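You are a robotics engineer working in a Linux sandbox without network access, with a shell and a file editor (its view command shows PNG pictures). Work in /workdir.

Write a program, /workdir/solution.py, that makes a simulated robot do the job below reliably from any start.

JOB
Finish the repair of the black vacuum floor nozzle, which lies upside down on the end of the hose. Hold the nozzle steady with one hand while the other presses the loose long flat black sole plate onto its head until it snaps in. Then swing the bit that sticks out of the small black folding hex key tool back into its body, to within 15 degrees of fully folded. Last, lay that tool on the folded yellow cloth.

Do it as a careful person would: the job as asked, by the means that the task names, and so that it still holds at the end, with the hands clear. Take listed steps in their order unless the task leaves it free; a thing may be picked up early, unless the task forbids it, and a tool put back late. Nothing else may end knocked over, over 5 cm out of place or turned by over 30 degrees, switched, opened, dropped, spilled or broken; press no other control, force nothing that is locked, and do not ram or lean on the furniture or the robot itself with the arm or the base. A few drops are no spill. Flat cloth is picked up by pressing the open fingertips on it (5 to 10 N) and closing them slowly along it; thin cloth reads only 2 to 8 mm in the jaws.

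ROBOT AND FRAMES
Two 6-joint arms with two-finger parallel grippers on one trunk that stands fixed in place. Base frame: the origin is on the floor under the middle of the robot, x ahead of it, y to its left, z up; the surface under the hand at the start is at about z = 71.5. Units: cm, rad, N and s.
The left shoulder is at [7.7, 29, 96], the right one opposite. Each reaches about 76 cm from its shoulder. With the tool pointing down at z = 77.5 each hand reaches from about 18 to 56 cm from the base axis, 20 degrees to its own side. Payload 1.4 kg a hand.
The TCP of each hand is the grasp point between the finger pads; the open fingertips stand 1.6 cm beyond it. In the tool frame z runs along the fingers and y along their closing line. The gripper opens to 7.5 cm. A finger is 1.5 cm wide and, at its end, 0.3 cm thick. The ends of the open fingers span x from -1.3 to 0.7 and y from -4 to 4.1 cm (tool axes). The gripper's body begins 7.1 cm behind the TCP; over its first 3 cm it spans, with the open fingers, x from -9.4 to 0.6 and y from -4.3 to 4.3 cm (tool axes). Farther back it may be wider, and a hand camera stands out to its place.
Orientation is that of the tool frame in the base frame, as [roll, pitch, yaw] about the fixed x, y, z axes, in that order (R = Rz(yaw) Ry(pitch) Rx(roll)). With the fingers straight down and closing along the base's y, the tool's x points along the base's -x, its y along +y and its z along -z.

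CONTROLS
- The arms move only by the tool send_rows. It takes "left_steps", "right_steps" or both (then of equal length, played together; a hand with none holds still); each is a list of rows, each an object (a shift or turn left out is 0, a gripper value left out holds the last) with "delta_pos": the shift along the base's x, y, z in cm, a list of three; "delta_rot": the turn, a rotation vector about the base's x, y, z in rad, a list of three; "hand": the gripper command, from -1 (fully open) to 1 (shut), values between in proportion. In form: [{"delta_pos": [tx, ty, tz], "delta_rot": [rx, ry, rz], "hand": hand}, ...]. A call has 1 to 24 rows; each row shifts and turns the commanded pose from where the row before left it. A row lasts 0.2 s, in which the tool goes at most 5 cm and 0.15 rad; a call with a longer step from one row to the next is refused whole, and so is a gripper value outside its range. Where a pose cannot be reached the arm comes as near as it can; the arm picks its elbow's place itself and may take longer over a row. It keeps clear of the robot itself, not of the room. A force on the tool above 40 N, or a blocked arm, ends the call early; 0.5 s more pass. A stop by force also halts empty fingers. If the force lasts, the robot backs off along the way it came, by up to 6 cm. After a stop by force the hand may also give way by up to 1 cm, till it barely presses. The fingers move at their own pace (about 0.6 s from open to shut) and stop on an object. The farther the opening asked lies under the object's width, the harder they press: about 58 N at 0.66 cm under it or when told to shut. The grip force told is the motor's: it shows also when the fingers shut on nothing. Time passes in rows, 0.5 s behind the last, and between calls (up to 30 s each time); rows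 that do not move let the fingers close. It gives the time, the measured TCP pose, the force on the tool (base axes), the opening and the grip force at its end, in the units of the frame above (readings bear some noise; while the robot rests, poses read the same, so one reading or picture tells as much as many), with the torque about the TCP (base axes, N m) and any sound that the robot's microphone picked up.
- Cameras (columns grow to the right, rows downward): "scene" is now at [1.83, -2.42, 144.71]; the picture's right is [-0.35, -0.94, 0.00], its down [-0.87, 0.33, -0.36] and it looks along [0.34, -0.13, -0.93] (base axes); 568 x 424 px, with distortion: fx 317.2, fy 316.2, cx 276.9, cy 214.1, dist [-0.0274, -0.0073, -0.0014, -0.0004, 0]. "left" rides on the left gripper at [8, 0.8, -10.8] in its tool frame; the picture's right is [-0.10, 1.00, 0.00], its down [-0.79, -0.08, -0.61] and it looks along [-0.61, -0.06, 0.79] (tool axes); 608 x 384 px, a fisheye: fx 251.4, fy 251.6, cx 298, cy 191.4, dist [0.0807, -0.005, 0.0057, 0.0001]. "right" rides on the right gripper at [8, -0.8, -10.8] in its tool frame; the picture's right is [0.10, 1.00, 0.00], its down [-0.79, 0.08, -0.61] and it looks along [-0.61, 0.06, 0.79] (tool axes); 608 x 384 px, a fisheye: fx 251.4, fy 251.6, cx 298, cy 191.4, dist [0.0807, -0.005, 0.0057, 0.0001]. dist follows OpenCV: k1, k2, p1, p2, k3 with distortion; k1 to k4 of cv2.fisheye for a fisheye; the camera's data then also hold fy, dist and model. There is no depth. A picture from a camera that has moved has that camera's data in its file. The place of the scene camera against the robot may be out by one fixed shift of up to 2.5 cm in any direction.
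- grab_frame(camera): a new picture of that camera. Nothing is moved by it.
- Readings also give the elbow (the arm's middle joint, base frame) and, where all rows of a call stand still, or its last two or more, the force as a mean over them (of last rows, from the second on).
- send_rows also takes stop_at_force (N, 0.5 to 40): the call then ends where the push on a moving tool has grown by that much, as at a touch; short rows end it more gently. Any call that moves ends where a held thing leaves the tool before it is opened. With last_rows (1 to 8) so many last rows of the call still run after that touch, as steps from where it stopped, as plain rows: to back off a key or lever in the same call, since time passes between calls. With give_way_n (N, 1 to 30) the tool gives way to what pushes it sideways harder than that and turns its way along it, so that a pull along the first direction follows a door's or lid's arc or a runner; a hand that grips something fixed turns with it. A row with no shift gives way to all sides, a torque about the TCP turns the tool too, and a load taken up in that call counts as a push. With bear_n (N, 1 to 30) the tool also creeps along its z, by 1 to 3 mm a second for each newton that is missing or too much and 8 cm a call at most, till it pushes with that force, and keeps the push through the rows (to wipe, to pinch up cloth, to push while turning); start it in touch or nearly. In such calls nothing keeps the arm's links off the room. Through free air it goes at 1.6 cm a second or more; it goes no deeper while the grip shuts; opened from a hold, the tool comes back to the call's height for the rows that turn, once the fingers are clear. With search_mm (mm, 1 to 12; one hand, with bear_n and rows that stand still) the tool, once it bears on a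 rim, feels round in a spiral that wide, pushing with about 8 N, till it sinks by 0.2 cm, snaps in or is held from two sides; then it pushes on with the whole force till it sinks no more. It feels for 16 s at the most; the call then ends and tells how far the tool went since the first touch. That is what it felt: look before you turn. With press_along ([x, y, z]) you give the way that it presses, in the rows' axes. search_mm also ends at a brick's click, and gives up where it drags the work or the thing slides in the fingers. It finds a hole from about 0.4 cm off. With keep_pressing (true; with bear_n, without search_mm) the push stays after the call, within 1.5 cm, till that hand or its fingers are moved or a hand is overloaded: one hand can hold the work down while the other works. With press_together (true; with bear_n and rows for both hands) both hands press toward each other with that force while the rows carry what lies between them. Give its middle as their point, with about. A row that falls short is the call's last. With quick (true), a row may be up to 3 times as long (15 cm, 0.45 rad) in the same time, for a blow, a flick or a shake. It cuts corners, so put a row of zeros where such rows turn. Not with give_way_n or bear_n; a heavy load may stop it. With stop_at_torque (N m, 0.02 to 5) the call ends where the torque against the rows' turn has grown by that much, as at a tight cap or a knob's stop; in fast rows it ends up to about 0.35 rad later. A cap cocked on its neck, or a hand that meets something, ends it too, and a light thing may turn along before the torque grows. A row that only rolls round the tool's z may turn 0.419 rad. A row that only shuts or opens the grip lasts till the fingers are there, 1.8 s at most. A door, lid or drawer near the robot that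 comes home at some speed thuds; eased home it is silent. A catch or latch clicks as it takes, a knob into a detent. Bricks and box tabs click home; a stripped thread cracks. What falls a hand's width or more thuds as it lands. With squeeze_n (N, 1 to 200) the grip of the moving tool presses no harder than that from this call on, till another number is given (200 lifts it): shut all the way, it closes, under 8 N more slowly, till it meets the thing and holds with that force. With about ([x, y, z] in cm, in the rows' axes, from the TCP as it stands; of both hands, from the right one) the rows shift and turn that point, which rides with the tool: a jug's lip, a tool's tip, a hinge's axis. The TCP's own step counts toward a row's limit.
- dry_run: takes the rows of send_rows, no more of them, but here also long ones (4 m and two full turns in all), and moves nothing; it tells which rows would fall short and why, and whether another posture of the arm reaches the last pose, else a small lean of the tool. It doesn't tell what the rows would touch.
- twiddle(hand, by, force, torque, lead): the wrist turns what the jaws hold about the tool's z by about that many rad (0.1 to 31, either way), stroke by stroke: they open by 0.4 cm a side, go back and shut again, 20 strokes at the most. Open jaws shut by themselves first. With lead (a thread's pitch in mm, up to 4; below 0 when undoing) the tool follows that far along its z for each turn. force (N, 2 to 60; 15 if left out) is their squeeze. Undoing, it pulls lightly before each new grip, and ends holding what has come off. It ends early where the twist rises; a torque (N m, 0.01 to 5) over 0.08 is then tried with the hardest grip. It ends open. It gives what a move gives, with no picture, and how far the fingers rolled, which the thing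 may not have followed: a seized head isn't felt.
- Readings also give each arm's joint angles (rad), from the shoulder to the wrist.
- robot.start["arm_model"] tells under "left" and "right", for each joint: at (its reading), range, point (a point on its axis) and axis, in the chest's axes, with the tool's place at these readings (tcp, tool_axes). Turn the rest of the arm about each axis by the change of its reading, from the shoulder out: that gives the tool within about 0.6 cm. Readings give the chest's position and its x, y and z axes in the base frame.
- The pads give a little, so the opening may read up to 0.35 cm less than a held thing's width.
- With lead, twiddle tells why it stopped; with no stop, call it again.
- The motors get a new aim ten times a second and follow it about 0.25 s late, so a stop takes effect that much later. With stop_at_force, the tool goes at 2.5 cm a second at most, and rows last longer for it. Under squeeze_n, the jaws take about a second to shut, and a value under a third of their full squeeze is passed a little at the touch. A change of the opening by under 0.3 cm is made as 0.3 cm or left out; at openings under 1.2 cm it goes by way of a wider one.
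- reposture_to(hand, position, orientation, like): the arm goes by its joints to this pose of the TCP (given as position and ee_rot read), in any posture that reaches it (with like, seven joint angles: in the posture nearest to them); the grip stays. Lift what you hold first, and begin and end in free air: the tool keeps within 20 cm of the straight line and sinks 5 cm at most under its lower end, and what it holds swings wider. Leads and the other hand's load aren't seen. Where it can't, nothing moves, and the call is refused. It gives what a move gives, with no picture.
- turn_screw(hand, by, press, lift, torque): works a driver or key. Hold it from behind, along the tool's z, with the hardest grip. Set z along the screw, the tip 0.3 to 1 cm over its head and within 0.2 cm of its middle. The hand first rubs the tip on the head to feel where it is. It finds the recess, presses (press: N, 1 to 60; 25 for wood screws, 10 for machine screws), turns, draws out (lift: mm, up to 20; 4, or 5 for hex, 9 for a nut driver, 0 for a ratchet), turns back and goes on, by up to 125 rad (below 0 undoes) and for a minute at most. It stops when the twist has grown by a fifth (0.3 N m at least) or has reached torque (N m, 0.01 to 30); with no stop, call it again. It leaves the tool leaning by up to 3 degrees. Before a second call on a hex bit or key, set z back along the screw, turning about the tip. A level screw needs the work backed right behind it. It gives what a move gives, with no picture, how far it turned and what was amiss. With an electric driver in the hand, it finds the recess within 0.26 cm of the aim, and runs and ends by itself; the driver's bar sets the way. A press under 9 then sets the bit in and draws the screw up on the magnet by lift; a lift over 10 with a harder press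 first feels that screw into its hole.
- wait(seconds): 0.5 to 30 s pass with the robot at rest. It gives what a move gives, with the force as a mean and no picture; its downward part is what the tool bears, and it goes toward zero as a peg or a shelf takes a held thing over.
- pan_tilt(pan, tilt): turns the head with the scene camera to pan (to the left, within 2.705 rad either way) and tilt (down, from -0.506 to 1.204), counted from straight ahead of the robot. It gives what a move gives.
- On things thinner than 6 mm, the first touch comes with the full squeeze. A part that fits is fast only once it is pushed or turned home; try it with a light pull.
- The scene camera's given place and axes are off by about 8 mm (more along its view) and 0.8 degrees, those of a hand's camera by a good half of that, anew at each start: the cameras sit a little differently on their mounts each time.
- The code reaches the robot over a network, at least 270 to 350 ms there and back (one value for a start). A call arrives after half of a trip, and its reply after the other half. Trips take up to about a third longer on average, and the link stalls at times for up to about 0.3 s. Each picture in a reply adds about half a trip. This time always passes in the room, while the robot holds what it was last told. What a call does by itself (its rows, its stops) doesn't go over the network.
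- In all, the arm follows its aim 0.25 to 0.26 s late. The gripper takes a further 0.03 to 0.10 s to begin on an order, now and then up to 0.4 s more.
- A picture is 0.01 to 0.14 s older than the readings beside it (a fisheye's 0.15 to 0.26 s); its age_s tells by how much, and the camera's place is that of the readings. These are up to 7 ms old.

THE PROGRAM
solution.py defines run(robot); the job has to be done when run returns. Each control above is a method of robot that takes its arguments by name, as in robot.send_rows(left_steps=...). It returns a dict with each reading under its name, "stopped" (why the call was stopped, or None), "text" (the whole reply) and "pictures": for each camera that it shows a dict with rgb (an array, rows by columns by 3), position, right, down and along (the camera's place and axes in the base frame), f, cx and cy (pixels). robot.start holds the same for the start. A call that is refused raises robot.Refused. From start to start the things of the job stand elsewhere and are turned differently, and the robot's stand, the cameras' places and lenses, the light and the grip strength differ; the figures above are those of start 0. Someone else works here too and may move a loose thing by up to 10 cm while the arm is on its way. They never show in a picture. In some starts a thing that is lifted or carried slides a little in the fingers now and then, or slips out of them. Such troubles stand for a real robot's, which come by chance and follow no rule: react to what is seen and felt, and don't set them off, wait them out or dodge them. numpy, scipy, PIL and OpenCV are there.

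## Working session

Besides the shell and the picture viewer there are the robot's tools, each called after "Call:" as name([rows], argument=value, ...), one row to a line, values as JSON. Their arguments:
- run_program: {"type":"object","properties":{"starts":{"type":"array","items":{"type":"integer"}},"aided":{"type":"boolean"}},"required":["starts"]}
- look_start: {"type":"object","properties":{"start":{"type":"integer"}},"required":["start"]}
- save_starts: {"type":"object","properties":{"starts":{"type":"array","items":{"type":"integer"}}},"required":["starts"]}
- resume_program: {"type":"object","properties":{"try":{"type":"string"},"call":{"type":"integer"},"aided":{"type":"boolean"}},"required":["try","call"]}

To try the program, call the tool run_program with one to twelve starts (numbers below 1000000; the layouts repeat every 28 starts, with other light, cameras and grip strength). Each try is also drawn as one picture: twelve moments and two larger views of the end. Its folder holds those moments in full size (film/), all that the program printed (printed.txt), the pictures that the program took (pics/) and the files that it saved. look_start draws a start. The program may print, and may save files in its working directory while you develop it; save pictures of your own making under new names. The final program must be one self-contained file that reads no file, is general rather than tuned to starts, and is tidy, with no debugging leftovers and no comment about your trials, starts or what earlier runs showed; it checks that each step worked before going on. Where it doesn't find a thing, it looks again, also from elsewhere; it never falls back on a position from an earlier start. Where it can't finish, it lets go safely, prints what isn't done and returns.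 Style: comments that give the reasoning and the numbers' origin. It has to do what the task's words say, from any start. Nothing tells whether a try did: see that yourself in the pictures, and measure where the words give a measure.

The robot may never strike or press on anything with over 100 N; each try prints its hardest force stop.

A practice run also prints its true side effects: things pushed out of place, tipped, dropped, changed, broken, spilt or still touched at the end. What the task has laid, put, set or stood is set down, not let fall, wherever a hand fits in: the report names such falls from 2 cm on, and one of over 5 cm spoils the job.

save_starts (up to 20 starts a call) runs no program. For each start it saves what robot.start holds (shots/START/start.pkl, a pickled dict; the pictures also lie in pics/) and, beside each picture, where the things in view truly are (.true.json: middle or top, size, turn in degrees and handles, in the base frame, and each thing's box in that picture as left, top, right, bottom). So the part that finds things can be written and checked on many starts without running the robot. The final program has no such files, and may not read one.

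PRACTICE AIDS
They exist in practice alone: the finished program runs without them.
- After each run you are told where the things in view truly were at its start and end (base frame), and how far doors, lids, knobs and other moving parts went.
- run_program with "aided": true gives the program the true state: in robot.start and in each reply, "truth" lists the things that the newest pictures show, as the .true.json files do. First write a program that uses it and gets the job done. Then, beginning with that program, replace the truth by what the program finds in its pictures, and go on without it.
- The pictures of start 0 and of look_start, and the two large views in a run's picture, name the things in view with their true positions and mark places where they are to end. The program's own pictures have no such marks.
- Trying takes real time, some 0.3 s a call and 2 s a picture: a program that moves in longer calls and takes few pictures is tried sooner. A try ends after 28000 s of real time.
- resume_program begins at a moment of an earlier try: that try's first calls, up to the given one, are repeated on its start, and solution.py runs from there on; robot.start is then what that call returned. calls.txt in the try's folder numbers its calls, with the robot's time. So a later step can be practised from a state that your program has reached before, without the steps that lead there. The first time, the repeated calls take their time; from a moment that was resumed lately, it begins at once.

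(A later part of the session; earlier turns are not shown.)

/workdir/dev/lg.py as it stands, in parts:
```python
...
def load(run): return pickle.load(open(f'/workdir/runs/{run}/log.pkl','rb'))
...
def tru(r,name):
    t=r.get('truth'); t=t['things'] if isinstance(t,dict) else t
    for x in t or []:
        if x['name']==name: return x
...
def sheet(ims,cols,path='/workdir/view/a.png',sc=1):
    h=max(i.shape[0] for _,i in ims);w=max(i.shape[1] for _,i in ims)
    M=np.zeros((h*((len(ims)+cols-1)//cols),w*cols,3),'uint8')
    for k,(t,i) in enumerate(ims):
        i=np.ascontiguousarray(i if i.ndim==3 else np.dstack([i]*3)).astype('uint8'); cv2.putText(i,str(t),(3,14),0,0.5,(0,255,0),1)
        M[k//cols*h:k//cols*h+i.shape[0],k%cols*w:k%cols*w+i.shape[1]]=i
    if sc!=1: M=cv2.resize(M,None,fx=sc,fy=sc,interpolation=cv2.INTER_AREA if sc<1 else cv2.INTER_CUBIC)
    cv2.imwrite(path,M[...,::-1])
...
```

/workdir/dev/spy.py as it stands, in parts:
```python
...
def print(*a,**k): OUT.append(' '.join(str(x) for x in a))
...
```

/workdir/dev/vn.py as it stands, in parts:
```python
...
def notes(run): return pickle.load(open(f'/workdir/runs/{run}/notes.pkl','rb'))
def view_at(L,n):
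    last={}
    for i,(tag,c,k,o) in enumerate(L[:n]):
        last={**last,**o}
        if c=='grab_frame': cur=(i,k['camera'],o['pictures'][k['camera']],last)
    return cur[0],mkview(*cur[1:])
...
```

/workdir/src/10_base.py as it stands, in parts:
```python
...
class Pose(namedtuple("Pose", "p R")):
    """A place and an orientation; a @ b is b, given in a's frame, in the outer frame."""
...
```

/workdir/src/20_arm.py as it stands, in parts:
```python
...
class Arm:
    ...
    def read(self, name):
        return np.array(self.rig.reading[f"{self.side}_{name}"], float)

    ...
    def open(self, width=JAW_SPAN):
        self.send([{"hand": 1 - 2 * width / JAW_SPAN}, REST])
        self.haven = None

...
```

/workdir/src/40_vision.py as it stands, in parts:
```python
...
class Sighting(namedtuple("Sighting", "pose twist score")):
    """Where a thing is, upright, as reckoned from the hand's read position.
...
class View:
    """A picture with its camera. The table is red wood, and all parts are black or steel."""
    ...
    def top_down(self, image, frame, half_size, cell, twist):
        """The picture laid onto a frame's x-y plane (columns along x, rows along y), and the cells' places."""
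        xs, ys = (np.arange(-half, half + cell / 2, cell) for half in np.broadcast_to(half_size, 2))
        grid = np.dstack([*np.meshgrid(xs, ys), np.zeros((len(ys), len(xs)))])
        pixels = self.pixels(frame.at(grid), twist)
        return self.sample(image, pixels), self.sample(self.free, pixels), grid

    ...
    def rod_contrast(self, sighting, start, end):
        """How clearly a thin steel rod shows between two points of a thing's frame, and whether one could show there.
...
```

```bash
cd /workdir; cat src/70_tool.py src/80_cloth.py src/90_run.py
```

```text
# ---------------------------------------------------------------- step 2: the bit

PIVOT, BIT = 3.3, 4.3  # the bit's hinge lies this far from the tool's middle; the bit's length
BRIDGE = 0.7  # height over the tool's middle of the flat back between its cheeks
TOOL_OPENING = 6.0  # 1 cm to spare on each side, yet narrow enough to fit in beside the nozzle
CARRY = 4.3  # the tool's underside then clears the nozzle's head, and a slip is no hard fall
GRIP_HEIGHT = TIP - TOOL.height  # of the TCP over the tool's middle, with the fingertips on the table
FOLD_GRIP = Pose(np.array([-0.7, 0, GRIP_HEIGHT]), pointing(0, 32))  # from the tail, so that the hand can pitch far
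FLIP_GRIP = Pose(np.array([-2.0, 0, GRIP_HEIGHT]), pointing(0, 42))
PLAIN_GRIPS = [Pose(GRIP_HEIGHT * UP, pointing(heading, tilt)) for tilt in (20, 30, 36) for heading in (0, 180)]


def can_hold(hand, grip, *places):
    """Whether the hand, with this grip, gets down to the tool at each of these places and up again."""
    return hand.reaches(*(place.hand(grip.p + height * UP, grip.R) for place in places for height in (CARRY + 1, 0)))


def look_at_tool(hand, guess):
    """Sight the tool from above, its x along the bit; gives it, whether the bit sticks out and whether it lies overturned.

    Where the fingers or a dark thing could hide the bit, it looks again from another side.
    """
    hand.open(TOOL_OPENING)
    for swing in (0, 0, -40, 40):
        outward = Sighting(lying(*guess, hand.outward(guess) + swing), hand.twist, 0)
        aside = (0, 4, -4)[hand.rig.misses[TOOL.name] % 3]  # after a miss, another viewpoint
        hand.travel(stance(hand, outward, (-2, aside, 10), 0, (20, 30, 40, 50)))
        view = hand.look()
        tool = sight(hand, view, TOOL, outward.pose, 13)
        guess = tool.pose.p
        contrasts, visible = zip(*(view.rod_contrast(tool, (4.5 * end, 0, 0), (6.8 * end, 0, 0)) for end in (1, -1)))
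        sticks_out = max(contrasts) > 0.2  # steel on wood gives over 0.4, bare wood under 0.1
        note('tool', tool, 'hex key tool'); print('   bit', np.array(contrasts), visible, view.overturned(tool))  #D
        if sticks_out or all(visible):
            break
    return facing(tool, tool.pose.heading + 180 * np.argmax(contrasts)), sticks_out, view.overturned(tool)


def last_look(hand, tool, hover):
    """Check on the tool from just above it, which also takes out the errors of the hand's readings."""
    hand.travel(hover)
    tool, = track(hand, hand.look(), [(TOOL, tool)])
    note('near', tool, 'hex key tool')  #D
    return tool


def grasp_tool(hand, tool, grip):
    """Take the tool by its cheeks, with the fingertips on the table; gives it as last seen, at the height felt."""
    tool = last_look(hand, tool, tool.hand(grip.p + 4.9 * UP, grip.R))
    hand.settle(tool.hand(grip.p + 2.6 * UP, grip.R), within=0.3)
    touching = hand.poise(tool.hand(*grip), 1.0, within=0.15)  # pictures tell the height only to 0.8 cm
    hand.go(hand.pressing(4, touching), step=1)
    felt = tool.pose.local(hand.pose.p)[2] - GRIP_HEIGHT
    print('   felt', tool.pose.local(hand.pose.p) - grip.p, hand.read('force'))  #D
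    if abs(hand.shut(60) - 4.05) > 0.3:  # the tool is 4.1 wide
        raise Trouble(f"the jaws read {hand.width:.1f} cm on the hex key tool")
    return tool._replace(pose=tool.pose.shifted(felt * UP))


def carry_tool(hand, place, grip):
    """Lift the held tool and bring it over a place. Once it slides it may drop next, so then it must be taken anew."""
    gripped = hand.look()
    near_end = grip.local((-3.2 * np.sign(grip.R[0, 2]), 0, 0))

    def check_hold():
        if hand.look().has_slid(gripped, near_end):
            raise Slip("the hex key tool has slid in the fingers")

    hand.rise(TABLE + CARRY + TOOL.height + GRIP_HEIGHT - hand.pose.p[2])
    check_hold()
    down = place.hand(*grip)
    hand.travel(down.shifted(UP * (hand.aim.p[2] - down.p[2])))
    hand.haven = down
    check_hold()


def set_down(hand, place, grip):
    """Lower the held tool till it bears lightly on what is under it, and let go."""
    hand.go(hand.pressing(3, hand.poise(place.hand(*grip), 0.9, within=0.25)), step=0.7)
    bit('setdown')  #D
    hand.open(TOOL_OPENING)
    hand.rise(4.5)


def fold_way(spot):
    """Hand poses that fold the bit on the table and leave the tool lying flat at a spot.

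    The bit swings in through the tool's underside. So the tool is stood nose down on the bit's
    tip, and is then led forward and down over that tip, which the table's friction holds.
    Flat on the table, the hinge is 0.95 over the tip: the bit is then 13 degrees from fully folded.
    """
    tip = np.array([PIVOT - BIT * np.cos(np.radians(13)), 0, 0.15 - TOOL.height])
    way = []
    for bit, body in ((85, 85), (98, 85), (112, 83), (126, 78), (140, 69), (155, 57), (166, 45), (166, 22), (167, 0)):
        bit_axis, tool_axes = (turn([0, np.radians(slope), 0]) for slope in (bit, body))
        tool = Pose(tip - BIT * bit_axis[:, 0] - PIVOT * tool_axes[:, 0], tool_axes)
        way.append(spot.hand(*(tool @ FOLD_GRIP)))
    return way


def flip_way(spot):
    """Hand poses that right an overturned tool: stood on the bit's tip, it is led over that tip and pivots in the jaws.

    From just past upright on, the bit bears against its stop. The hand pitches back only as its body nears the table.
    """
    length = PIVOT + BIT - FLIP_GRIP.p[0]
    tip = np.array([-6, 0, 0.15 - TOOL.height])  # so the tip and the tool's last place are both near the spot
    way = []
    for body, tilt in ((97, -55), (107, -55), (117, -55), (127, -50), (137, -42), (147, -33), (157, -24), (166, -15), (174, -5)):
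        middle = tip - length * turn([0, np.radians(body), 0])[:, 0]
        way.append(spot.hand(middle - GRIP_HEIGHT * pointing(0, tilt + 42)[:, 2], pointing(0, tilt)))
    return way


# pushes: on the table at each pose of the way, firmer at first to make sure of the tip's hold.
Motion = namedtuple("Motion", "grip way pushes squeeze")
FOLD = Motion(FOLD_GRIP, fold_way, (6, 6, 5, 4, 3, 3, 3, 3, 3), 60)
FLIP = Motion(FLIP_GRIP, flip_way, (4, 4, 3, 3, 3, 2, 2, 2, 2), 4)


def fold_spot(hand, tool, scene, rough, motion):
    """The roomiest place near the tool where the hand can make that motion.

    The hand can pitch so far only up to 49 cm from its shoulder, and heading 94 to 98 degrees off the line from there.
    """
    floor_room, head_room = (scene.room(rough, cloth_counts) for cloth_counts in (True, False))
    steps = np.arange(-22, 22.5)
    x, y, off = (values.ravel() for values in np.meshgrid(steps, steps, (94, 98, -94, -98)))
    places = tool.pose.p + np.c_[x, y, 0 * x]
    radial = (places - hand.points[0]).T
    headings = heading_of(radial) + off
    ahead = np.c_[np.cos(np.radians(headings)), np.sin(np.radians(headings)), 0 * x]
    fingers = np.minimum(floor_room(places + 2.5 * ahead), floor_room(places - 2.5 * ahead))  # open, they need 3.5
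    body = np.minimum(head_room(places + 9 * ahead), head_room(places + 13 * ahead))  # it dips to 5 cm over the table
    tip = floor_room(places + (PIVOT + BIT) * ahead)
    radius = np.hypot(*radial[:2])
    merit = (np.minimum(fingers, 5.5) + 0.5 * np.minimum(body, 6) + 0.3 * np.minimum(tip, 2)
             + 0.3 * ahead @ tool.pose.R[:, 0] - 0.05 * np.hypot(x, y) - 0.2 * np.maximum(radius - 45, 0))
    roomy = [k for k in np.argsort(-merit) if radius[k] < 49 and fingers[k] > 3.5]
    for k in roomy[:360:3]:
        spot = tool._replace(pose=lying(*places[k], headings[k]))
        way = motion.way(spot)
        if hand.reaches(spot.hand(*motion.grip).shifted(5 * UP), way[0].shifted(3 * UP), way[3], way[-1]):
            print('   spot', places[k], round(spot.pose.heading), off[k], np.array([fingers[k], body[k], tip[k], radius[k]]), roomy.index(k))  #D
            return spot
    raise Trouble("there is no room on the table to fold the bit")


def touch_bridge(hand, tool, force):
    """Press the shut fingertips on the middle of the tool's back; gives the aim at which they barely touch."""
    heading = hand.outward(tool.pose.p) - tool.pose.heading
    hover = stance(hand, tool, (0, 0, BRIDGE + TIP + 3), heading, (10, 18, 26, 32, 38, 45))
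    tool = last_look(hand, tool, hover)
    touch = Pose(tool.pose.p + (BRIDGE + TIP) * UP, hover.R)
    hand.shut(60)
    touching = hand.poise(touch, 0.7)
    hand.go(hand.pressing(force, touching), step=1.2, rest=2)
    print('   bridge', hand.pose.p - touch.p, hand.read('force'))  #D
    if np.linalg.norm(hand.pose.p - touch.p) > 1.2:
        hand.go(touching.shifted(UP))
        raise Trouble("the fingertips did not land on the hex key tool's back")
    return touching


def draw_nearer(hand, tool, room):
    """Drag a tool that lies too far out for any grip toward the shoulder, by the clearest way; gives its new place."""
    body = tool.pose.at([(x, 0, 0) for x in (-2.5, 0, 2.5, 5.5)])
    options = []
    for heading in hand.outward(tool.pose.p) + np.arange(135, 226, 15):
        for length in range(4, 21, 2):
            shift = length * yawed(heading)[:, 0]
            nearer = tool._replace(pose=tool.pose.shifted(shift * (length - 3) / length))  # 3 cm to spare
            if any(hand.solve(nearer.hand(*grip)) is not None for grip in PLAIN_GRIPS[:4]):
                tightest = min(room(body + share * shift).min() for share in (0.4, 0.7, 1))
                options.append((min(tightest, 4) - 0.1 * length, shift.tolist()))
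                break
    if not options:
        raise Trouble("the hex key tool is out of reach")
    shift = np.array(max(options)[1])
    print('   drag', shift, max(options)[0])  #D
    touching = touch_bridge(hand, tool, 6)
    hand.follow([hand.pressing(6, touching.shifted(share * shift)) for share in (0.33, 0.66, 1)], step=0.8)
    hand.go(touching.shifted(shift), rest=0)
    hand.rise(4)
    return tool.pose.p + shift


def lead_over_tip(hand, spot, motion):
    """Make one of those motions with a light push on the table, and let go of the tool as it lies."""
    way, pushes = motion.way(spot), motion.pushes
    hand.rise((way[0].p[2] + 2.5 - hand.pose.p[2]) / 2)  # so the bit's tip keeps 2 cm over the table as it swings down
    bit('high')  #D
    hand.travel(way[0].shifted(2.5 * UP), rest=0)
    bit('pitched')  #D
    hand.settle(way[0].shifted(1.4 * UP), within=0.2)  # a twist of 6 degrees moves the tip by up to 0.9
    lead = Pose(hand.aim.p - way[0].p - 1.4 * UP, hand.aim.R @ way[0].R.T)  # what sag and friction take up
    way = [Pose(pose.p + lead.p, lead.R @ pose.R) for pose in way]
    bit('start')  #D
    hand.go(hand.pressing(pushes[0], way[0]), step=0.8)
    print('   tip', hand.pose.p - way[0].p + lead.p, hand.read('force'), hand.aim.p - way[0].p)  #D
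    if hand.pose.p[2] < way[0].p[2] - lead.p[2] - 1.5:  # this push alone takes a free hand down by over 2
        raise Trouble("the bit's tip does not meet the table")
    hand.follow([hand.pressing(push, pose) for push, pose in zip(pushes, way)], step=0.8, squeeze_n=motion.squeeze)
    bit('flat')  #D
    hand.open(TOOL_OPENING)
    hand.rise(4.5)
    bit('released')  #D


def fold_bit(rig):
    """Fold the bit against the table, then press the tool flat on it."""
    hand = rig.right
    rough = survey(hand, TOOL, RIGHT_SIDE)
    scene = rig.scan(*AHEAD)
    place = rough.pose.p
    for _ in range(7):
        tool, sticks_out, overturned = look_at_tool(hand, place)
        if not sticks_out:
            hand.go(touch_bridge(hand, tool, 12), rest=0)
            bit('fingertip')  #D
            return
        motion = FLIP if overturned else FOLD
        grips = [grip for grip in [motion.grip] + PLAIN_GRIPS if can_hold(hand, grip, tool)]
        if not grips:
            place = draw_nearer(hand, tool, scene.room(rough.pose, True))
            continue
        spot = fold_spot(hand, tool, scene, rough.pose, motion)
        grip = next((grip for grip in grips if can_hold(hand, grip, spot)), grips[0])
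        tool = grasp_tool(hand, tool, grip)
        spot = tool._replace(pose=lying(*spot.pose.p[:2], tool.pose.p[2], spot.pose.heading))
        carry_tool(hand, spot, grip)
        if grip is motion.grip:
            lead_over_tip(hand, spot, motion)
        else:  # here it can be taken from the tail
            set_down(hand, spot, grip)
        place = spot.pose.p
    raise Trouble("the bit still sticks out")

# ---------------------------------------------------------------- step 3: onto the cloth

def on_cloth(hand, cloth, tool, grip):
    """The place for the tool in the middle of the cloth, turned so that the hand points away from its shoulder."""
    for swing in (0, 45, -45, 90, -90):
        heading = hand.outward(cloth.pose.p) + swing - heading_of(grip.R[:, 2])
        place = tool._replace(pose=lying(*cloth.pose.p[:2], TABLE + CLOTH.height + TOOL.height, heading))
        if can_hold(hand, grip, place):
            return place
    raise Trouble("the cloth is out of reach")


def lay_tool(rig):
    """Lay the tool in the middle of the cloth."""
    hand = rig.right
    cloth = survey(hand, CLOTH)
    rough = survey(hand, TOOL, RIGHT_SIDE)
    scene = rig.scan(*AHEAD)
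    place = rough.pose.p
    for _ in range(5):
        tool, sticks_out, _ = look_at_tool(hand, place)
        if sticks_out:
            raise Undone("the bit sticks out again")
        if np.abs(cloth.pose.local(tool.pose.p)[:2]).max() < 3:  # all of it is then on the cloth
            return
        grip = next((grip for grip in PLAIN_GRIPS if can_hold(hand, grip, tool)), None)
        if grip is None:
            place = draw_nearer(hand, tool, scene.room(rough.pose, False))
            continue
        tool = grasp_tool(hand, tool, grip)
        for _ in range(3):  # the cloth may have been moved meanwhile
            goal = on_cloth(hand, cloth, tool, grip)
            carry_tool(hand, goal, grip)
            cloth = sight(hand, hand.look(), CLOTH, cloth.pose, 13)
            note('cloth', cloth, 'cloth')  #D
            if np.linalg.norm((cloth.pose.p - goal.pose.p)[:2]) < 3:
                break
        goal = goal._replace(pose=Pose(np.r_[cloth.pose.p[:2], goal.pose.p[2]], goal.pose.R))
        set_down(hand, goal, grip)
        place = goal.pose.p
    raise Trouble("the hex key tool does not lie on the cloth")

# ---------------------------------------------------------------- the job

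def get_ready(rig):
    for arm in (rig.left, rig.right):
        calibrate(arm)


STEPS = [("checking the hands' cameras", get_ready), ("snapping the sole plate in", fit_plate), ("folding the bit", fold_bit),
         ("laying the tool on the cloth", lay_tool)]
MAX_TROUBLES = 10


def clear_hands(rig):
    """Park both hands. A stop on the way out has backed the hand off, so another go may get through."""
    for arm in (rig.left, rig.right):
        for _ in range(3):
            try:
                park(arm)
                break
            except Trouble as trouble:
                print(f"parking the {arm.side} hand: {trouble}")


def run(robot):
    """Each step begins with clear hands and a fresh look, so after any trouble it can simply begin again."""
    rig = Rig(robot)
    clear_hands(rig)
    done = troubles = 0
    while done < len(STEPS) and troubles < MAX_TROUBLES:
        name, step = STEPS[done]
        try:
            step(rig)
            done += 1
        except Trouble as trouble:
            print(f"{name}: {trouble}")
            troubles += 1
            done -= isinstance(trouble, Undone)
        clear_hands(rig)
    if done < len(STEPS):
        print("Not done: " + ", ".join(name for name, _ in STEPS[done:]) + ".")
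    else:
        print("Done: the sole plate is snapped in, and the folded tool lies on the cloth.")
```

```bash
cd /workdir; cat dev/vt.py dev/vn.py dev/spy.py dev/show.py; cat dev/slides.py; cat runs/058_start4013/out.txt
```

```text
import sys; sys.path.insert(0,'/workdir/dev'); sys.path.insert(0,'/workdir')
from lg import *
import glob
exec(''.join(open(f).read() for f in sorted(glob.glob('/workdir/src/*.py'))))
CS={}; _load=load
def load(run):
    import re,os
    CS.clear(); f=f'/workdir/runs/{run}/out.txt'
    for m in re.finditer(r'camera (\w+) (\S+) \[(.*?)\]',open(f).read() if os.path.exists(f) else ''): CS[m[1]]=np.array(m[3].split(),float)
    return _load(run)
def mkview(c,p,r):
    if c=='scene': return View(p,np.zeros(3))
    h=Pose(np.array(r[c+'_position'],float),Rotation.from_euler('xyz',r[c+'_ee_rot']).as_matrix())
    return View(p,h.R@CS.get(c,np.zeros(3)),h,r[c+'_width'])
def truths(run):
    T={}
    for t,c,p,r in pics(run):
        th=r['truth']; th=th['things'] if isinstance(th,dict) else th
        for x in th: T.setdefault(x['name'],x)
    h=T['nozzle head']; H=lying(*h['centre'][:2],74.1,heading_of(h['axis'])); t=T['folding hex key tool']
    return H,H@lying(-1.8,12.4,-2.6,0),lying(*t['centre'],t['yaw']+90)
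def canvas(v,g=0.7,sc=1):
    im=gam(v.lens['rgb'],g); im[v.free==0]=(im[v.free==0]*0.6+(0,0,70)).astype('uint8')
    return cv2.resize(im,None,fx=sc,fy=sc,interpolation=cv2.INTER_CUBIC)
def draw(im,v,sc=1):
    px,tg,hits,seen=v.last[:4]
    for a,h,s in zip(px,hits,seen):
        if s: cv2.circle(im,tuple(np.round((a+0.5)*sc-0.5).astype(int).tolist()),1 if sc>1 else 0,(0,255,0) if h else (255,0,255),-1)
    return im
def deg(R): return np.degrees(Rotation.from_matrix(R).as_rotvec())
"""python3 dev/show.py RUN cols [tags]: pictures of notes with the noted pose drawn"""
exec(open('/workdir/dev/vt.py').read())
def notes(run): return pickle.load(open(f'/workdir/runs/{run}/notes.pkl','rb'))
def view_at(L,n):
    last={}
    for i,(tag,c,k,o) in enumerate(L[:n]):
        last={**last,**o}
        if c=='grab_frame': cur=(i,k['camera'],o['pictures'][k['camera']],last)
    return cur[0],mkview(*cur[1:])
SH={'H':NOZZLE,'P':PLATE,'T':TOOL,'nozzle':NOZZLE,'sole plate':PLATE,'hex key tool':TOOL,'cloth':CLOTH}
def overlay(im,v,shape,pose,tw,sc=1,col=(0,255,0)):
    pts=v.outline([pose.at(q) for q in shape.parts],tw,0.4)[0]
    for a in v.pixels(pts,tw): cv2.circle(im,tuple(np.round((a+0.5)*sc-0.5).astype(int).tolist()),1 if sc>1 else 0,col,-1)


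# ================= development only
import pickle, time, inspect, traceback, builtins
np.set_printoptions(precision=2, suppress=True, linewidth=200)
LOG=[]; TRUTH={}; NOTES=[]; OUT=[]; SEEN={}
class Spy:
    def __init__(s,r):
        s._r=r; s.Refused=r.Refused; s.start=r.start; LOG.append(('start','start',{},r.start)); s.see(r.start)
    def see(s,o):
        t=o.get('truth')
        if isinstance(t,dict): t=t.get('things')
        for x in t or []: TRUTH[x['name']]=x; SEEN[x['name']]=len(LOG)
    def __getattr__(s,n):
        f=getattr(s._r,n)
        def g(**k):
            fr=sys._getframe(1); names=[]
            while fr and len(names)<2:
                if fr.f_code.co_name not in('call','look','send','follow','go','g'): names.append(fr.f_code.co_name)
                fr=fr.f_back
            o=f(**k); q=dict(o)
            if n!='grab_frame': q.pop('pictures',None)
            LOG.append(('<'.join(names),n,k,q)); s.see(o)
            if o.get('heard') or o.get('stopped'): print(len(LOG)-1,'!!',names,o.get('heard'),o.get('stopped'))
            return o
        return g
import sys
NAMES={'nozzle':('nozzle head',1.3,79),'sole plate':('nozzle sole plate',-0.5,79),'hex key tool':('folding hex key tool',0,90),'cloth':('folded cleaning cloth',1,0)}
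def true_pose(k):
    n,dz,dy=NAMES[k]; x=TRUTH.get(n)
    if not x: return None
    hd=heading_of(x['axis']) if 'axis' in x else x['yaw']+dy
    return lying(*x['centre'][:2],x['centre'][2]+dz,hd)
def note(tag,s,k):
    NOTES.append((len(LOG),tag,k,tuple(s.pose),s.twist,s.score))
    t=true_pose(k); e=''
    if t: e='err %s %.1f'%(t.local(s.pose.p),wrapped(s.pose.heading-t.heading,180))
    print(len(LOG)-1,tag,k,'%.2f'%s.score,s.pose.p,'%.1f'%s.pose.heading,'tw',np.degrees(Rotation.from_matrix(s.pose.R.T@s.twist@s.pose.R).as_rotvec()).round(1),e)
def rel(tag):
    h,p=true_pose('nozzle'),true_pose('sole plate')
    if h and p: print(len(LOG)-1,tag,'TRUE plate in head',h.local(p.p),'%.1f'%wrapped(p.heading-h.heading,180))
def print(*a,**k): OUT.append(' '.join(str(x) for x in a))
def bit(tag):
    b=TRUTH.get('fold-out cross-head bit'); t=TRUTH.get('folding hex key tool')
    if t: print(len(LOG)-1,tag,'TRUE bit',b and b['now'],(t['centre'],t['yaw'],t['tilt']))
_run=run
def run(robot):
    try: (globals().get('dev_run') or _run)(Spy(robot))
    except Exception: print(traceback.format_exc())
    pickle.dump(LOG,open('log.pkl','wb')); pickle.dump(NOTES,open('notes.pkl','wb')); open('out.txt','w').write('\n'.join(OUT)+'\n')
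    builtins.print('\n'.join(x for x in OUT if x.startswith(('Done','Not done','snapping','folding','laying','parking','Trace'))))
"""python3 dev/show.py RUN cols [tags]: pictures of notes with the noted pose drawn"""
exec(open('/workdir/dev/vt.py').read())
def notes(run): return pickle.load(open(f'/workdir/runs/{run}/notes.pkl','rb'))
def view_at(L,n):
    last={}
    for i,(tag,c,k,o) in enumerate(L[:n]):
        last={**last,**o}
        if c=='grab_frame': cur=(i,k['camera'],o['pictures'][k['camera']],last)
    return cur[0],mkview(*cur[1:])
SH={'H':NOZZLE,'P':PLATE,'T':TOOL,'nozzle':NOZZLE,'sole plate':PLATE,'hex key tool':TOOL,'cloth':CLOTH}
def overlay(im,v,shape,pose,tw,sc=1,col=(0,255,0)):
    pts=v.outline([pose.at(q) for q in shape.parts],tw,0.4)[0]
    for a in v.pixels(pts,tw): cv2.circle(im,tuple(np.round((a+0.5)*sc-0.5).astype(int).tolist()),1 if sc>1 else 0,col,-1)
if __name__=='__main__':
    run=sys.argv[1]; L=load(run); ims={}
    for n,tag,k,pose,tw,sc in notes(run):
        if sys.argv[3:] and tag not in sys.argv[3:]: continue
        i,v=view_at(L,n)
        if i not in ims: ims[i]=(f'{i} {tag}',gam(v.lens['rgb'],0.65))
        overlay(ims[i][1],v,SH[k],Pose(*pose),tw)
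    sheet(list(ims.values()),int(sys.argv[2]))
exec(open('/workdir/dev/vt.py').read())
n=0
for d in sorted(glob.glob('/workdir/runs/0[2-9]*')):
    run=d.split('/')[-1]
    try: L=load(run)
    except Exception: continue
    for i,(tag,c,k,o) in enumerate(L):
        if tag.startswith(('shut<grasp_tool','shut<grip_plate')) and 'truth' in o:
            side='left' if 'left_steps' in k else 'right'; name='nozzle sole plate' if side=='left' else 'folding hex key tool'
            def rel(o):
                t=tru(o,name) if 'truth' in o else None
                if not t: return None
                R=Rotation.from_euler('xyz',o[side+'_ee_rot']).as_matrix()
                return (np.array(t['centre'])-o[side+'_position'])@R, t['tilt']
            r0=rel(o)
            if r0 is None: continue
            n+=1
            for j in range(i+1,min(i+30,len(L))):
                if L[j][0].startswith('open') or L[j][3].get(side+'_width',0)<1: break
                if L[j][1]!='send_rows' or 'lead_over' in L[j][0] or 'fold' in L[j][0].split('<')[0]: continue
                r=rel(L[j][3])
                if r and np.linalg.norm(r[0]-r0[0])>(0.8 if side=='right' else 1.3):
                    print(run,side,i,j,L[j][0],np.round(r[0]-r0[0],1),r[1],L[j][3][side+'_width']); break
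print(n)
camera left 0.6 [-0.38  0.46  0.25]
camera right 0.6 [-0.74 -0.25  0.54]
22 scene nozzle 0.91 [54.79  7.69 73.59] -56.0 tw [ 0. -0. -0.] err [-0.38  1.57 -0.51] 0.0
24 scene sole plate 0.93 [64.12 16.11 70.94] 124.9 tw [-0.  0. -0.] 
29 neck nozzle 0.64 [54.24  6.52 73.88] -57.1 tw [ 1.3 -0.   0.1] err [ 0.29  0.46 -0.22] -1.1
37 over sole plate 0.88 [63.36 14.7  70.9 ] -56.9 tw [ 2.7 -2.2  0.7] err [ 0.37  0.19 -0.6 ] -0.9
37 over nozzle 0.71 [53.58  6.63 73.5 ] -57.1 tw [ 2.7 -2.2  0.7] err [ 0.05 -0.05 -0.6 ] -1.1
grip [-6.   0.   1.6] [  0. -28.   0.]
40 bare nozzle 0.71 [53.66  6.36 73.67] -56.9 tw [ 0.9 -3.1  0.8] err [ 0.32 -0.14 -0.43] -0.9
40 bare sole plate 0.59 [63.17 14.44 71.07] -56.8 tw [ 0.9 -3.1  0.8] err [ 0.48 -0.11 -0.43] -0.8
42 pre sole plate 0.78 [63.18 14.61 70.86] -56.6 tw [ 0.8 -2.   0.8] err [ 0.34 -0.02 -0.64] -0.6
touch [-6.36 -0.45  1.9 ] [-6.   0.   1.6] [-1.7  0.2  8.6]
58 held sole plate 0.77 [60.54 12.75 74.16] -57.0 tw [ 0.7 -2.3  0.7] err [ 0.37 -0.08 -0.54] -1.0
held [-6.3   0.06  1.94] [ -0.14 -28.26  -0.24]
79 top nozzle 0.93 [53.64  6.64 74.03] -56.8 tw [ 1.1 -4.   0.8] err [ 0.07 -0.   -0.07] -0.8
79 top TRUE plate in head [0.14 0.03 0.  ] -0.0
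   marks [0.25 1.15] 0.9 [-11.5  -0.3] 0.88
   offset [ 0.25 -0.1 ] 0.1
   touch at [-13.03 -12.31  15.03]
87 !! ['press_plate', 'fit_plate'] snap None
   press [-1.07 -0.35  2.15] [-1.7  1.9 20.1] snap
95 top nozzle 0.86 [53.78  6.88 74.04] -56.5 tw [ 1.2 -4.1  0.7] err [-0.05  0.25 -0.06] -0.5
95 top TRUE plate in head [-0.03  0.14 -0.1 ] -0.0
   marks [-0.1  1.2] 0.89 [-11.7  -0.2] 0.82
   offset [ 0.05 -0.05] -0.1
106 scene hex key tool 0.86 [ 63.33 -10.51  72.1 ] 77.9 tw [-0. -0.  0.] err [-0.05 -0.86 -0.5 ] -1.1
112 tool hex key tool 0.73 [63.09 -9.78 72.21] 76.4 tw [-1.3 -2.1 -0.5] err [ 0.63 -0.48 -0.39] -2.6
   bit [ 0.41 -0.  ] (np.True_, np.True_) False
   drag [-4.3  -9.03  0.  ] 1.972829838842154
115 near hex key tool 0.59 [62.85 -9.67 72.31] 76.5 tw [-1.6 -2.  -0.5] err [ 0.69 -0.23 -0.29] -2.5
   bridge [-0.31 -0.05  0.02] [-2.3 -2.2  8.1]
126 tool hex key tool 0.85 [ 59.78 -16.49  72.14] 77.7 tw [-1.3 -2.9  0.1] err [ 0.71 -0.46 -0.46] -1.3
   bit [0.18 0.01] (np.True_, np.True_) False
129 near hex key tool 0.70 [ 59.49 -16.63  72.24] 77.6 tw [-0.7 -2.6  0.1] err [ 0.52 -0.2  -0.36] -1.4
   bridge [-0.37 -0.02  0.05] [-2.6 -0.9 15.5]
134 fingertip TRUE bit 177.9 ([59.2, -17.1, 72.6], -11.0, 1)
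140 scene cloth 0.92 [ 39.5 -24.   73.5] 50.0 tw [0. 0. 0.] err [ 0.07 -0.07  0.  ] 5.0
142 scene hex key tool 0.91 [ 59.96 -17.51  72.09] 78.1 tw [-0. -0. -0.] err [-0.26 -0.82 -0.51] -0.9
148 tool hex key tool 0.76 [ 59.59 -16.43  72.18] 77.7 tw [-0.6 -3.1  0.3] err [ 0.74 -0.26 -0.42] -1.3
   bit [0.35 0.01] (np.True_, np.True_) False
laying the tool on the cloth: the bit sticks out again
154 scene hex key tool 0.89 [ 59.95 -17.52  72.08] 78.1 tw [-0. -0. -0.] err [-0.27 -0.82 -0.52] -0.9
160 tool hex key tool 0.77 [ 59.58 -16.43  72.2 ] 77.1 tw [-0.3 -3.6  0.1] err [ 0.73 -0.24 -0.4 ] -1.9
   bit [0.29 0.01] (np.True_, np.True_) False
   spot [ 46.58 -11.43  72.2 ] -65 4.758914470672607 15.526414543390274 44.61170373587034 21
167 near hex key tool 0.75 [ 59.21 -16.75  72.4 ] 78.2 tw [-1.5 -5.   0.1] err [ 0.34  0.06 -0.2 ] -0.8
   felt [-0.31  0.27  0.06] [-1.3  0.2  5.8]
   hold 0.58 0.63 145 310 25
   hold 0.57 0.58 144 318 26
186 setdown TRUE bit 177.8 ([46.5, -11.8, 72.9], -155.0, 8)
193 tool hex key tool 0.75 [ 47.23 -11.88  72.32] 111.7 tw [-3.9 -1.2 -0. ] err [ 0.11  0.76 -0.28] -3.3
   bit [-0.    0.54] (np.True_, np.True_) False
   spot [45.23 -9.88 72.32] -63 4.884845781326295 15.937948608398438 44.07584386671632 15
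204 near hex key tool 0.71 [ 46.73 -12.27  72.88] -65.8 tw [ 2.9 -1.  -0.2] err [0.25 0.14 0.28] -0.8
   felt [-0.06 -0.2   0.12] [-4.1 -2.5  8.1]
   hold 0.44 0.51 148 315 24
   hold 0.46 0.47 149 315 24
217 high TRUE bit 177.3 ([44.4, -9.9, 79.2], -152.0, 3)
218 pitched TRUE bit 177.3 ([44.4, -8.4, 81.6], -152.0, 83)
222 start TRUE bit 177.3 ([44.3, -8.3, 80.8], -153.0, 85)
   tip [ 0.07 -0.28 -0.24] [5.1 0.2 1.7] [-0.49 -0.76 -2.89]
224 flat TRUE bit 15.9 ([44.8, -9.7, 72.7], -152.0, 4)
228 released TRUE bit 12.4 ([44.8, -9.6, 72.6], -152.0, 1)
232 tool hex key tool 0.76 [45.47 -9.44 72.16] 117.3 tw [-2.9 -0.5  0. ] err [ 0.17  0.67 -0.44] -0.7
   bit [0.02 0.03] (np.True_, np.True_) False
235 near hex key tool 0.63 [45.01 -9.3  72.36] -62.6 tw [2.6 1.4 0. ] err [-0.17  0.33 -0.24] -0.6
   bridge [-0.3  -0.08  0.28] [-1.4 -0.6  9.8]
245 fingertip TRUE bit 12.4 ([44.8, -9.6, 72.6], -152.0, 1)
251 scene cloth 0.92 [ 39.5 -24.   73.5] 50.0 tw [0. 0. 0.] err [ 0.07 -0.07  0.  ] 5.0
253 scene hex key tool 0.92 [45.21 -9.77 72.42] 118.3 tw [-0.  0.  0.] err [ 0.34  0.28 -0.18] 0.3
259 tool hex key tool 0.74 [45.27 -9.16 72.22] 117.0 tw [-2.8 -1.5  0.3] err [-0.16  0.62 -0.38] -1.0
   bit [0.03 0.03] (np.True_, np.True_) False
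262 near hex key tool 0.70 [44.9  -9.66 72.81] -62.3 tw [2.1 0.3 0.2] err [0.09 0.06 0.21] -0.3
   felt [-0.04 -0.3   0.04] [-0.8  0.6  6.2]
   hold 0.42 0.4 129 317 24
   hold 0.4 0.38 130 314 24
275 cloth cloth 0.44 [ 39.  -24.5  73.5] 40.0 tw [-0.2 -2.1  0.2] err [ 0.78 -0.07  0.  ] -5.0
278 setdown TRUE bit 12.5 ([38.9, -24.4, 74.3], -78.0, 5)
285 tool hex key tool 0.74 [ 39.24 -24.56  74.88] 10.2 tw [ 0.7 -4.   0.2] err [ 0.3  -0.22  0.28] -1.8
   bit [0.01 0.  ] (np.True_, np.True_) False
Done: the sole plate is snapped in, and the folded tool lies on the cloth.
```

```bash
cd /workdir; cat dev/lg.py; cat > /tmp/b1.py <<'E'
exec(open('/workdir/dev/vn.py').read())
import os
data=[]
for d in sorted(glob.glob('/workdir/runs/0[3-9]*')):
    run=d.split('/')[-1]
    try: L=load(run); N=notes(run)
    except Exception: continue
    for n,tag,k,pose,tw,sc in N:
        if tag!='tool': continue
        i,v=view_at(L,n)
        o=L[i][3]
        if 'truth' not in o: continue
        b=tru(o,'fold-out cross-head bit')
        if not b: continue
        data.append((run,i,v.lens,tuple(v.hand),tuple(v.camera),L[i][3].get('right_width',6),pose,tw,b['now']))
pickle.dump(data,open('/tmp/bitset.pkl','wb')); print(len(data))
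E
time python3 /tmp/b1.py
```

```text
import pickle,sys,numpy as np,cv2,glob
np.set_printoptions(precision=2, suppress=True, linewidth=200)
def load(run): return pickle.load(open(f'/workdir/runs/{run}/log.pkl','rb'))
def pics(run):
    out=[];last={}
    for tag,n,k,o in load(run):
        if isinstance(o,dict):
            last={**last,**o}
            if n=='grab_frame': out.append((tag,k['camera'],o['pictures'][k['camera']],last))
    return out
def tru(r,name):
    t=r.get('truth'); t=t['things'] if isinstance(t,dict) else t
    for x in t or []:
        if x['name']==name: return x
def gam(a,g=0.6): return (255*(np.asarray(a)/255.)**g).astype('uint8')
def sheet(ims,cols,path='/workdir/view/a.png',sc=1):
    h=max(i.shape[0] for _,i in ims);w=max(i.shape[1] for _,i in ims)
    M=np.zeros((h*((len(ims)+cols-1)//cols),w*cols,3),'uint8')
    for k,(t,i) in enumerate(ims):
        i=np.ascontiguousarray(i if i.ndim==3 else np.dstack([i]*3)).astype('uint8'); cv2.putText(i,str(t),(3,14),0,0.5,(0,255,0),1)
        M[k//cols*h:k//cols*h+i.shape[0],k%cols*w:k%cols*w+i.shape[1]]=i
    if sc!=1: M=cv2.resize(M,None,fx=sc,fy=sc,interpolation=cv2.INTER_AREA if sc<1 else cv2.INTER_CUBIC)
    cv2.imwrite(path,M[...,::-1])
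if __name__=='__main__':
    P=pics(sys.argv[1]); sel=sys.argv[3:] 
    sheet([(f'{i} {t}',gam(p['rgb'])) for i,(t,c,p,r) in enumerate(P) if not sel or t in sel or str(i) in sel],int(sys.argv[2]))
278
real	0m7.296s
user	0m5.341s
sys	0m1.594s
```

```bash
cd /workdir; cat > /tmp/b2.py <<'E'
exec(open('/workdir/dev/vn.py').read())
D=pickle.load(open('/tmp/bitset.pkl','rb'))
res=[]
def mk(d):
    run,i,lens,hand,cam,w,pose,tw,now=d
    hand=Pose(*hand); v=View(lens,np.array(cam[0])-lens['position'],hand,w)
    return v,Sighting(Pose(*pose),tw,1)
for d in D:
    v,s=mk(d)
    c,vis=zip(*(v.rod_contrast(s,(4.5*e,0,0),(6.8*e,0,0)) for e in (1,-1)))
    res.append((max(c),min(c),all(vis),d[-1],d[0],d[1]))
out=sorted([r for r in res if r[3]>150]); fold=sorted([r for r in res if r[3]<30],reverse=True)
print(len(out),len(fold))
for r in out[:14]: print('out',np.round(r[:2],2),r[2:])
for r in fold[:10]: print('fold',np.round(r[:2],2),r[2:])
print('other end',sorted([(round(float(r[1]),2),r[4],r[5]) for r in out],reverse=True)[:6])
print('mid',[(round(float(r[0]),2),r[3],r[4],r[5]) for r in res if 30<=r[3]<=150])
ims=[]
for r in out[:6]+fold[:2]:
    d=next(d for d in D if d[0]==r[4] and d[1]==r[5]); v,s=mk(d)
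    im=v.top_down(np.asarray(v.lens['rgb'],np.float32),s.pose,(9,4),0.03,s.twist)[0]
    ims.append((f'{r[4]} {r[5]} {r[0]:.2f}',gam(im.clip(0,255),0.7)))
sheet(ims,2)
E
time python3 /tmp/b2.py
```

```text
124 137
out [-0.02 -0.07] (False, 177.9, '033_start9', 118)
out [-0.02 -0.03] (False, 180.0, '058_start4010', 229)
out [ 0. -0.] (False, 180.0, '058_start4010', 192)
out [0. 0.] (False, 178.0, '030_start0', 167)
out [0.01 0.  ] (False, 180.0, '058_start4010', 164)
out [0.01 0.  ] (False, 180.0, '058_start4010', 186)
out [0.01 0.  ] (False, 180.0, '058_start4010', 189)
out [ 0.01 -0.  ] (True, 180.0, '058_start4010', 167)
out [0.02 0.01] (True, 174.0, '052_start9', 99)
out [ 0.05 -0.04] (False, 170.3, '053_start9', 111)
out [ 0.06 -0.  ] (True, 177.9, '052_start9', 134)
out [ 0.12 -0.01] (False, 177.9, '032_start9', 120)
out [0.18 0.01] (True, 178.0, '058_start4013', 126)
out [0.27 0.06] (True, 169.6, '058_start4006', 192)
fold [0.08 0.05] (True, 12.1, '058_start4017', 189)
fold [0.08 0.04] (True, 12.8, '040_start19', 198)
fold [0.07 0.03] (True, 10.8, '035_start12', 210)
fold [0.07 0.04] (True, 12.4, '036_start17', 169)
fold [0.07 0.05] (True, 12.8, '053_start9', 145)
fold [0.06 0.04] (True, 12.8, '040_start19', 177)
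fold [0.06 0.06] (True, 12.1, '058_start4017', 215)
fold [ 0.06 -0.01] (True, 11.9, '033_start3', 154)
fold [0.06 0.05] (True, 11.8, '058_start4022', 166)
fold [0.06 0.02] (True, 12.3, '036_start1019', 153)
other end [(0.09, '058_start4017', 117), (0.09, '040_start13', 103), (0.07, '058_start4017', 149), (0.07, '041_start20', 143), (0.07, '035_start4', 131), (0.06, '058_start4022', 127)]
mid [(0.08, 117.3, '032_start9', 262), (0.07, 117.4, '032_start9', 282), (1.03, 117.4, '032_start9', 303), (0.96, 117.4, '032_start9', 311), (0.03, 118.2, '032_start9', 337), (0.03, 118.2, '032_start9', 357), (1.08, 118.3, '032_start9', 385), (0.97, 118.3, '032_start9', 393), (0.03, 115.6, '032_start9', 419), (0.03, 115.6, '032_start9', 438), (0.02, 115.6, '032_start9', 463), (0.03, 125.8, '049_start9', 131), (0.03, 125.8, '049_start9', 158), (0.01, 125.8, '049_start9', 178), (1.04, 125.9, '049_start9', 202), (0.89, 125.9, '049_start9', 214), (0.87, 125.9, '049_start9', 226)]
real	0m3.594s
user	0m3.599s
sys	0m0.192s
```

View /workdir/view/a.png

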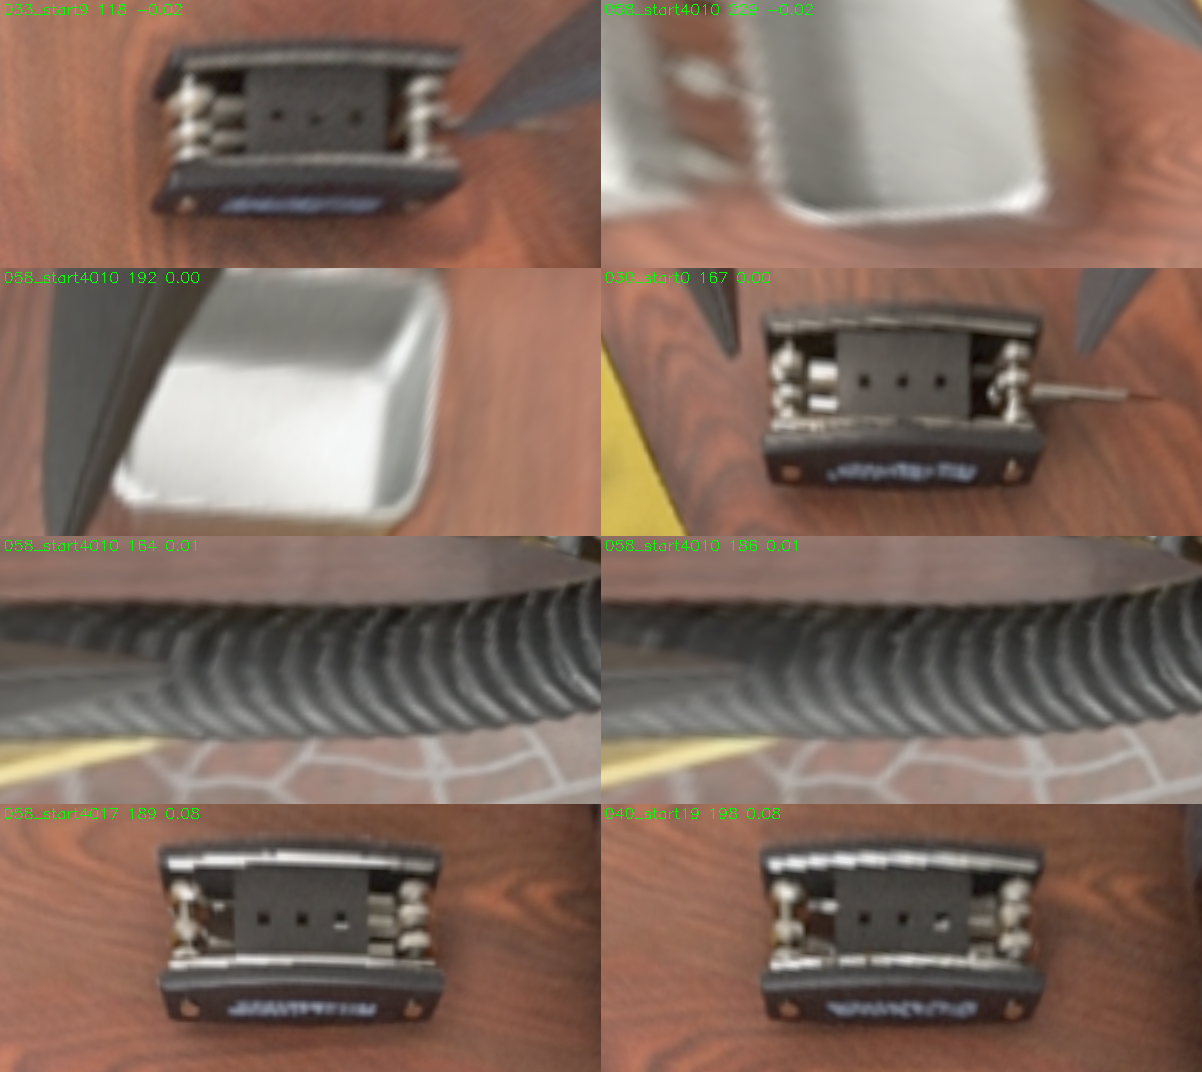

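```bash
cd /workdir; cat >> /tmp/b2.py <<'E'
ims=[]
for r in [x for x in out if x[4:] in (('052_start9',99),('052_start9',134),('058_start4013',126),('058_start4006',192),('032_start9',120),('058_start4013',160))]:
    d=next(d for d in D if d[0]==r[4] and d[1]==r[5]); v,s=mk(d)
    im=v.top_down(np.asarray(v.lens['rgb'],np.float32),s.pose,(9,4),0.03,s.twist)[0]
    ims.append((f'{r[4]} {r[5]} {r[0]:.2f}',gam(im.clip(0,255),0.7)))
sheet(ims,2)
print([round(float(r[0]),2) for r in out[12:40]])
E
python3 /tmp/b2.py | tail -1
```

```text
[0.18, 0.27, 0.29, 0.31, 0.31, 0.32, 0.33, 0.34, 0.34, 0.35, 0.37, 0.37, 0.38, 0.39, 0.4, 0.41, 0.41, 0.41, 0.42, 0.42, 0.43, 0.43, 0.44, 0.45, 0.45, 0.45, 0.47, 0.47]
```

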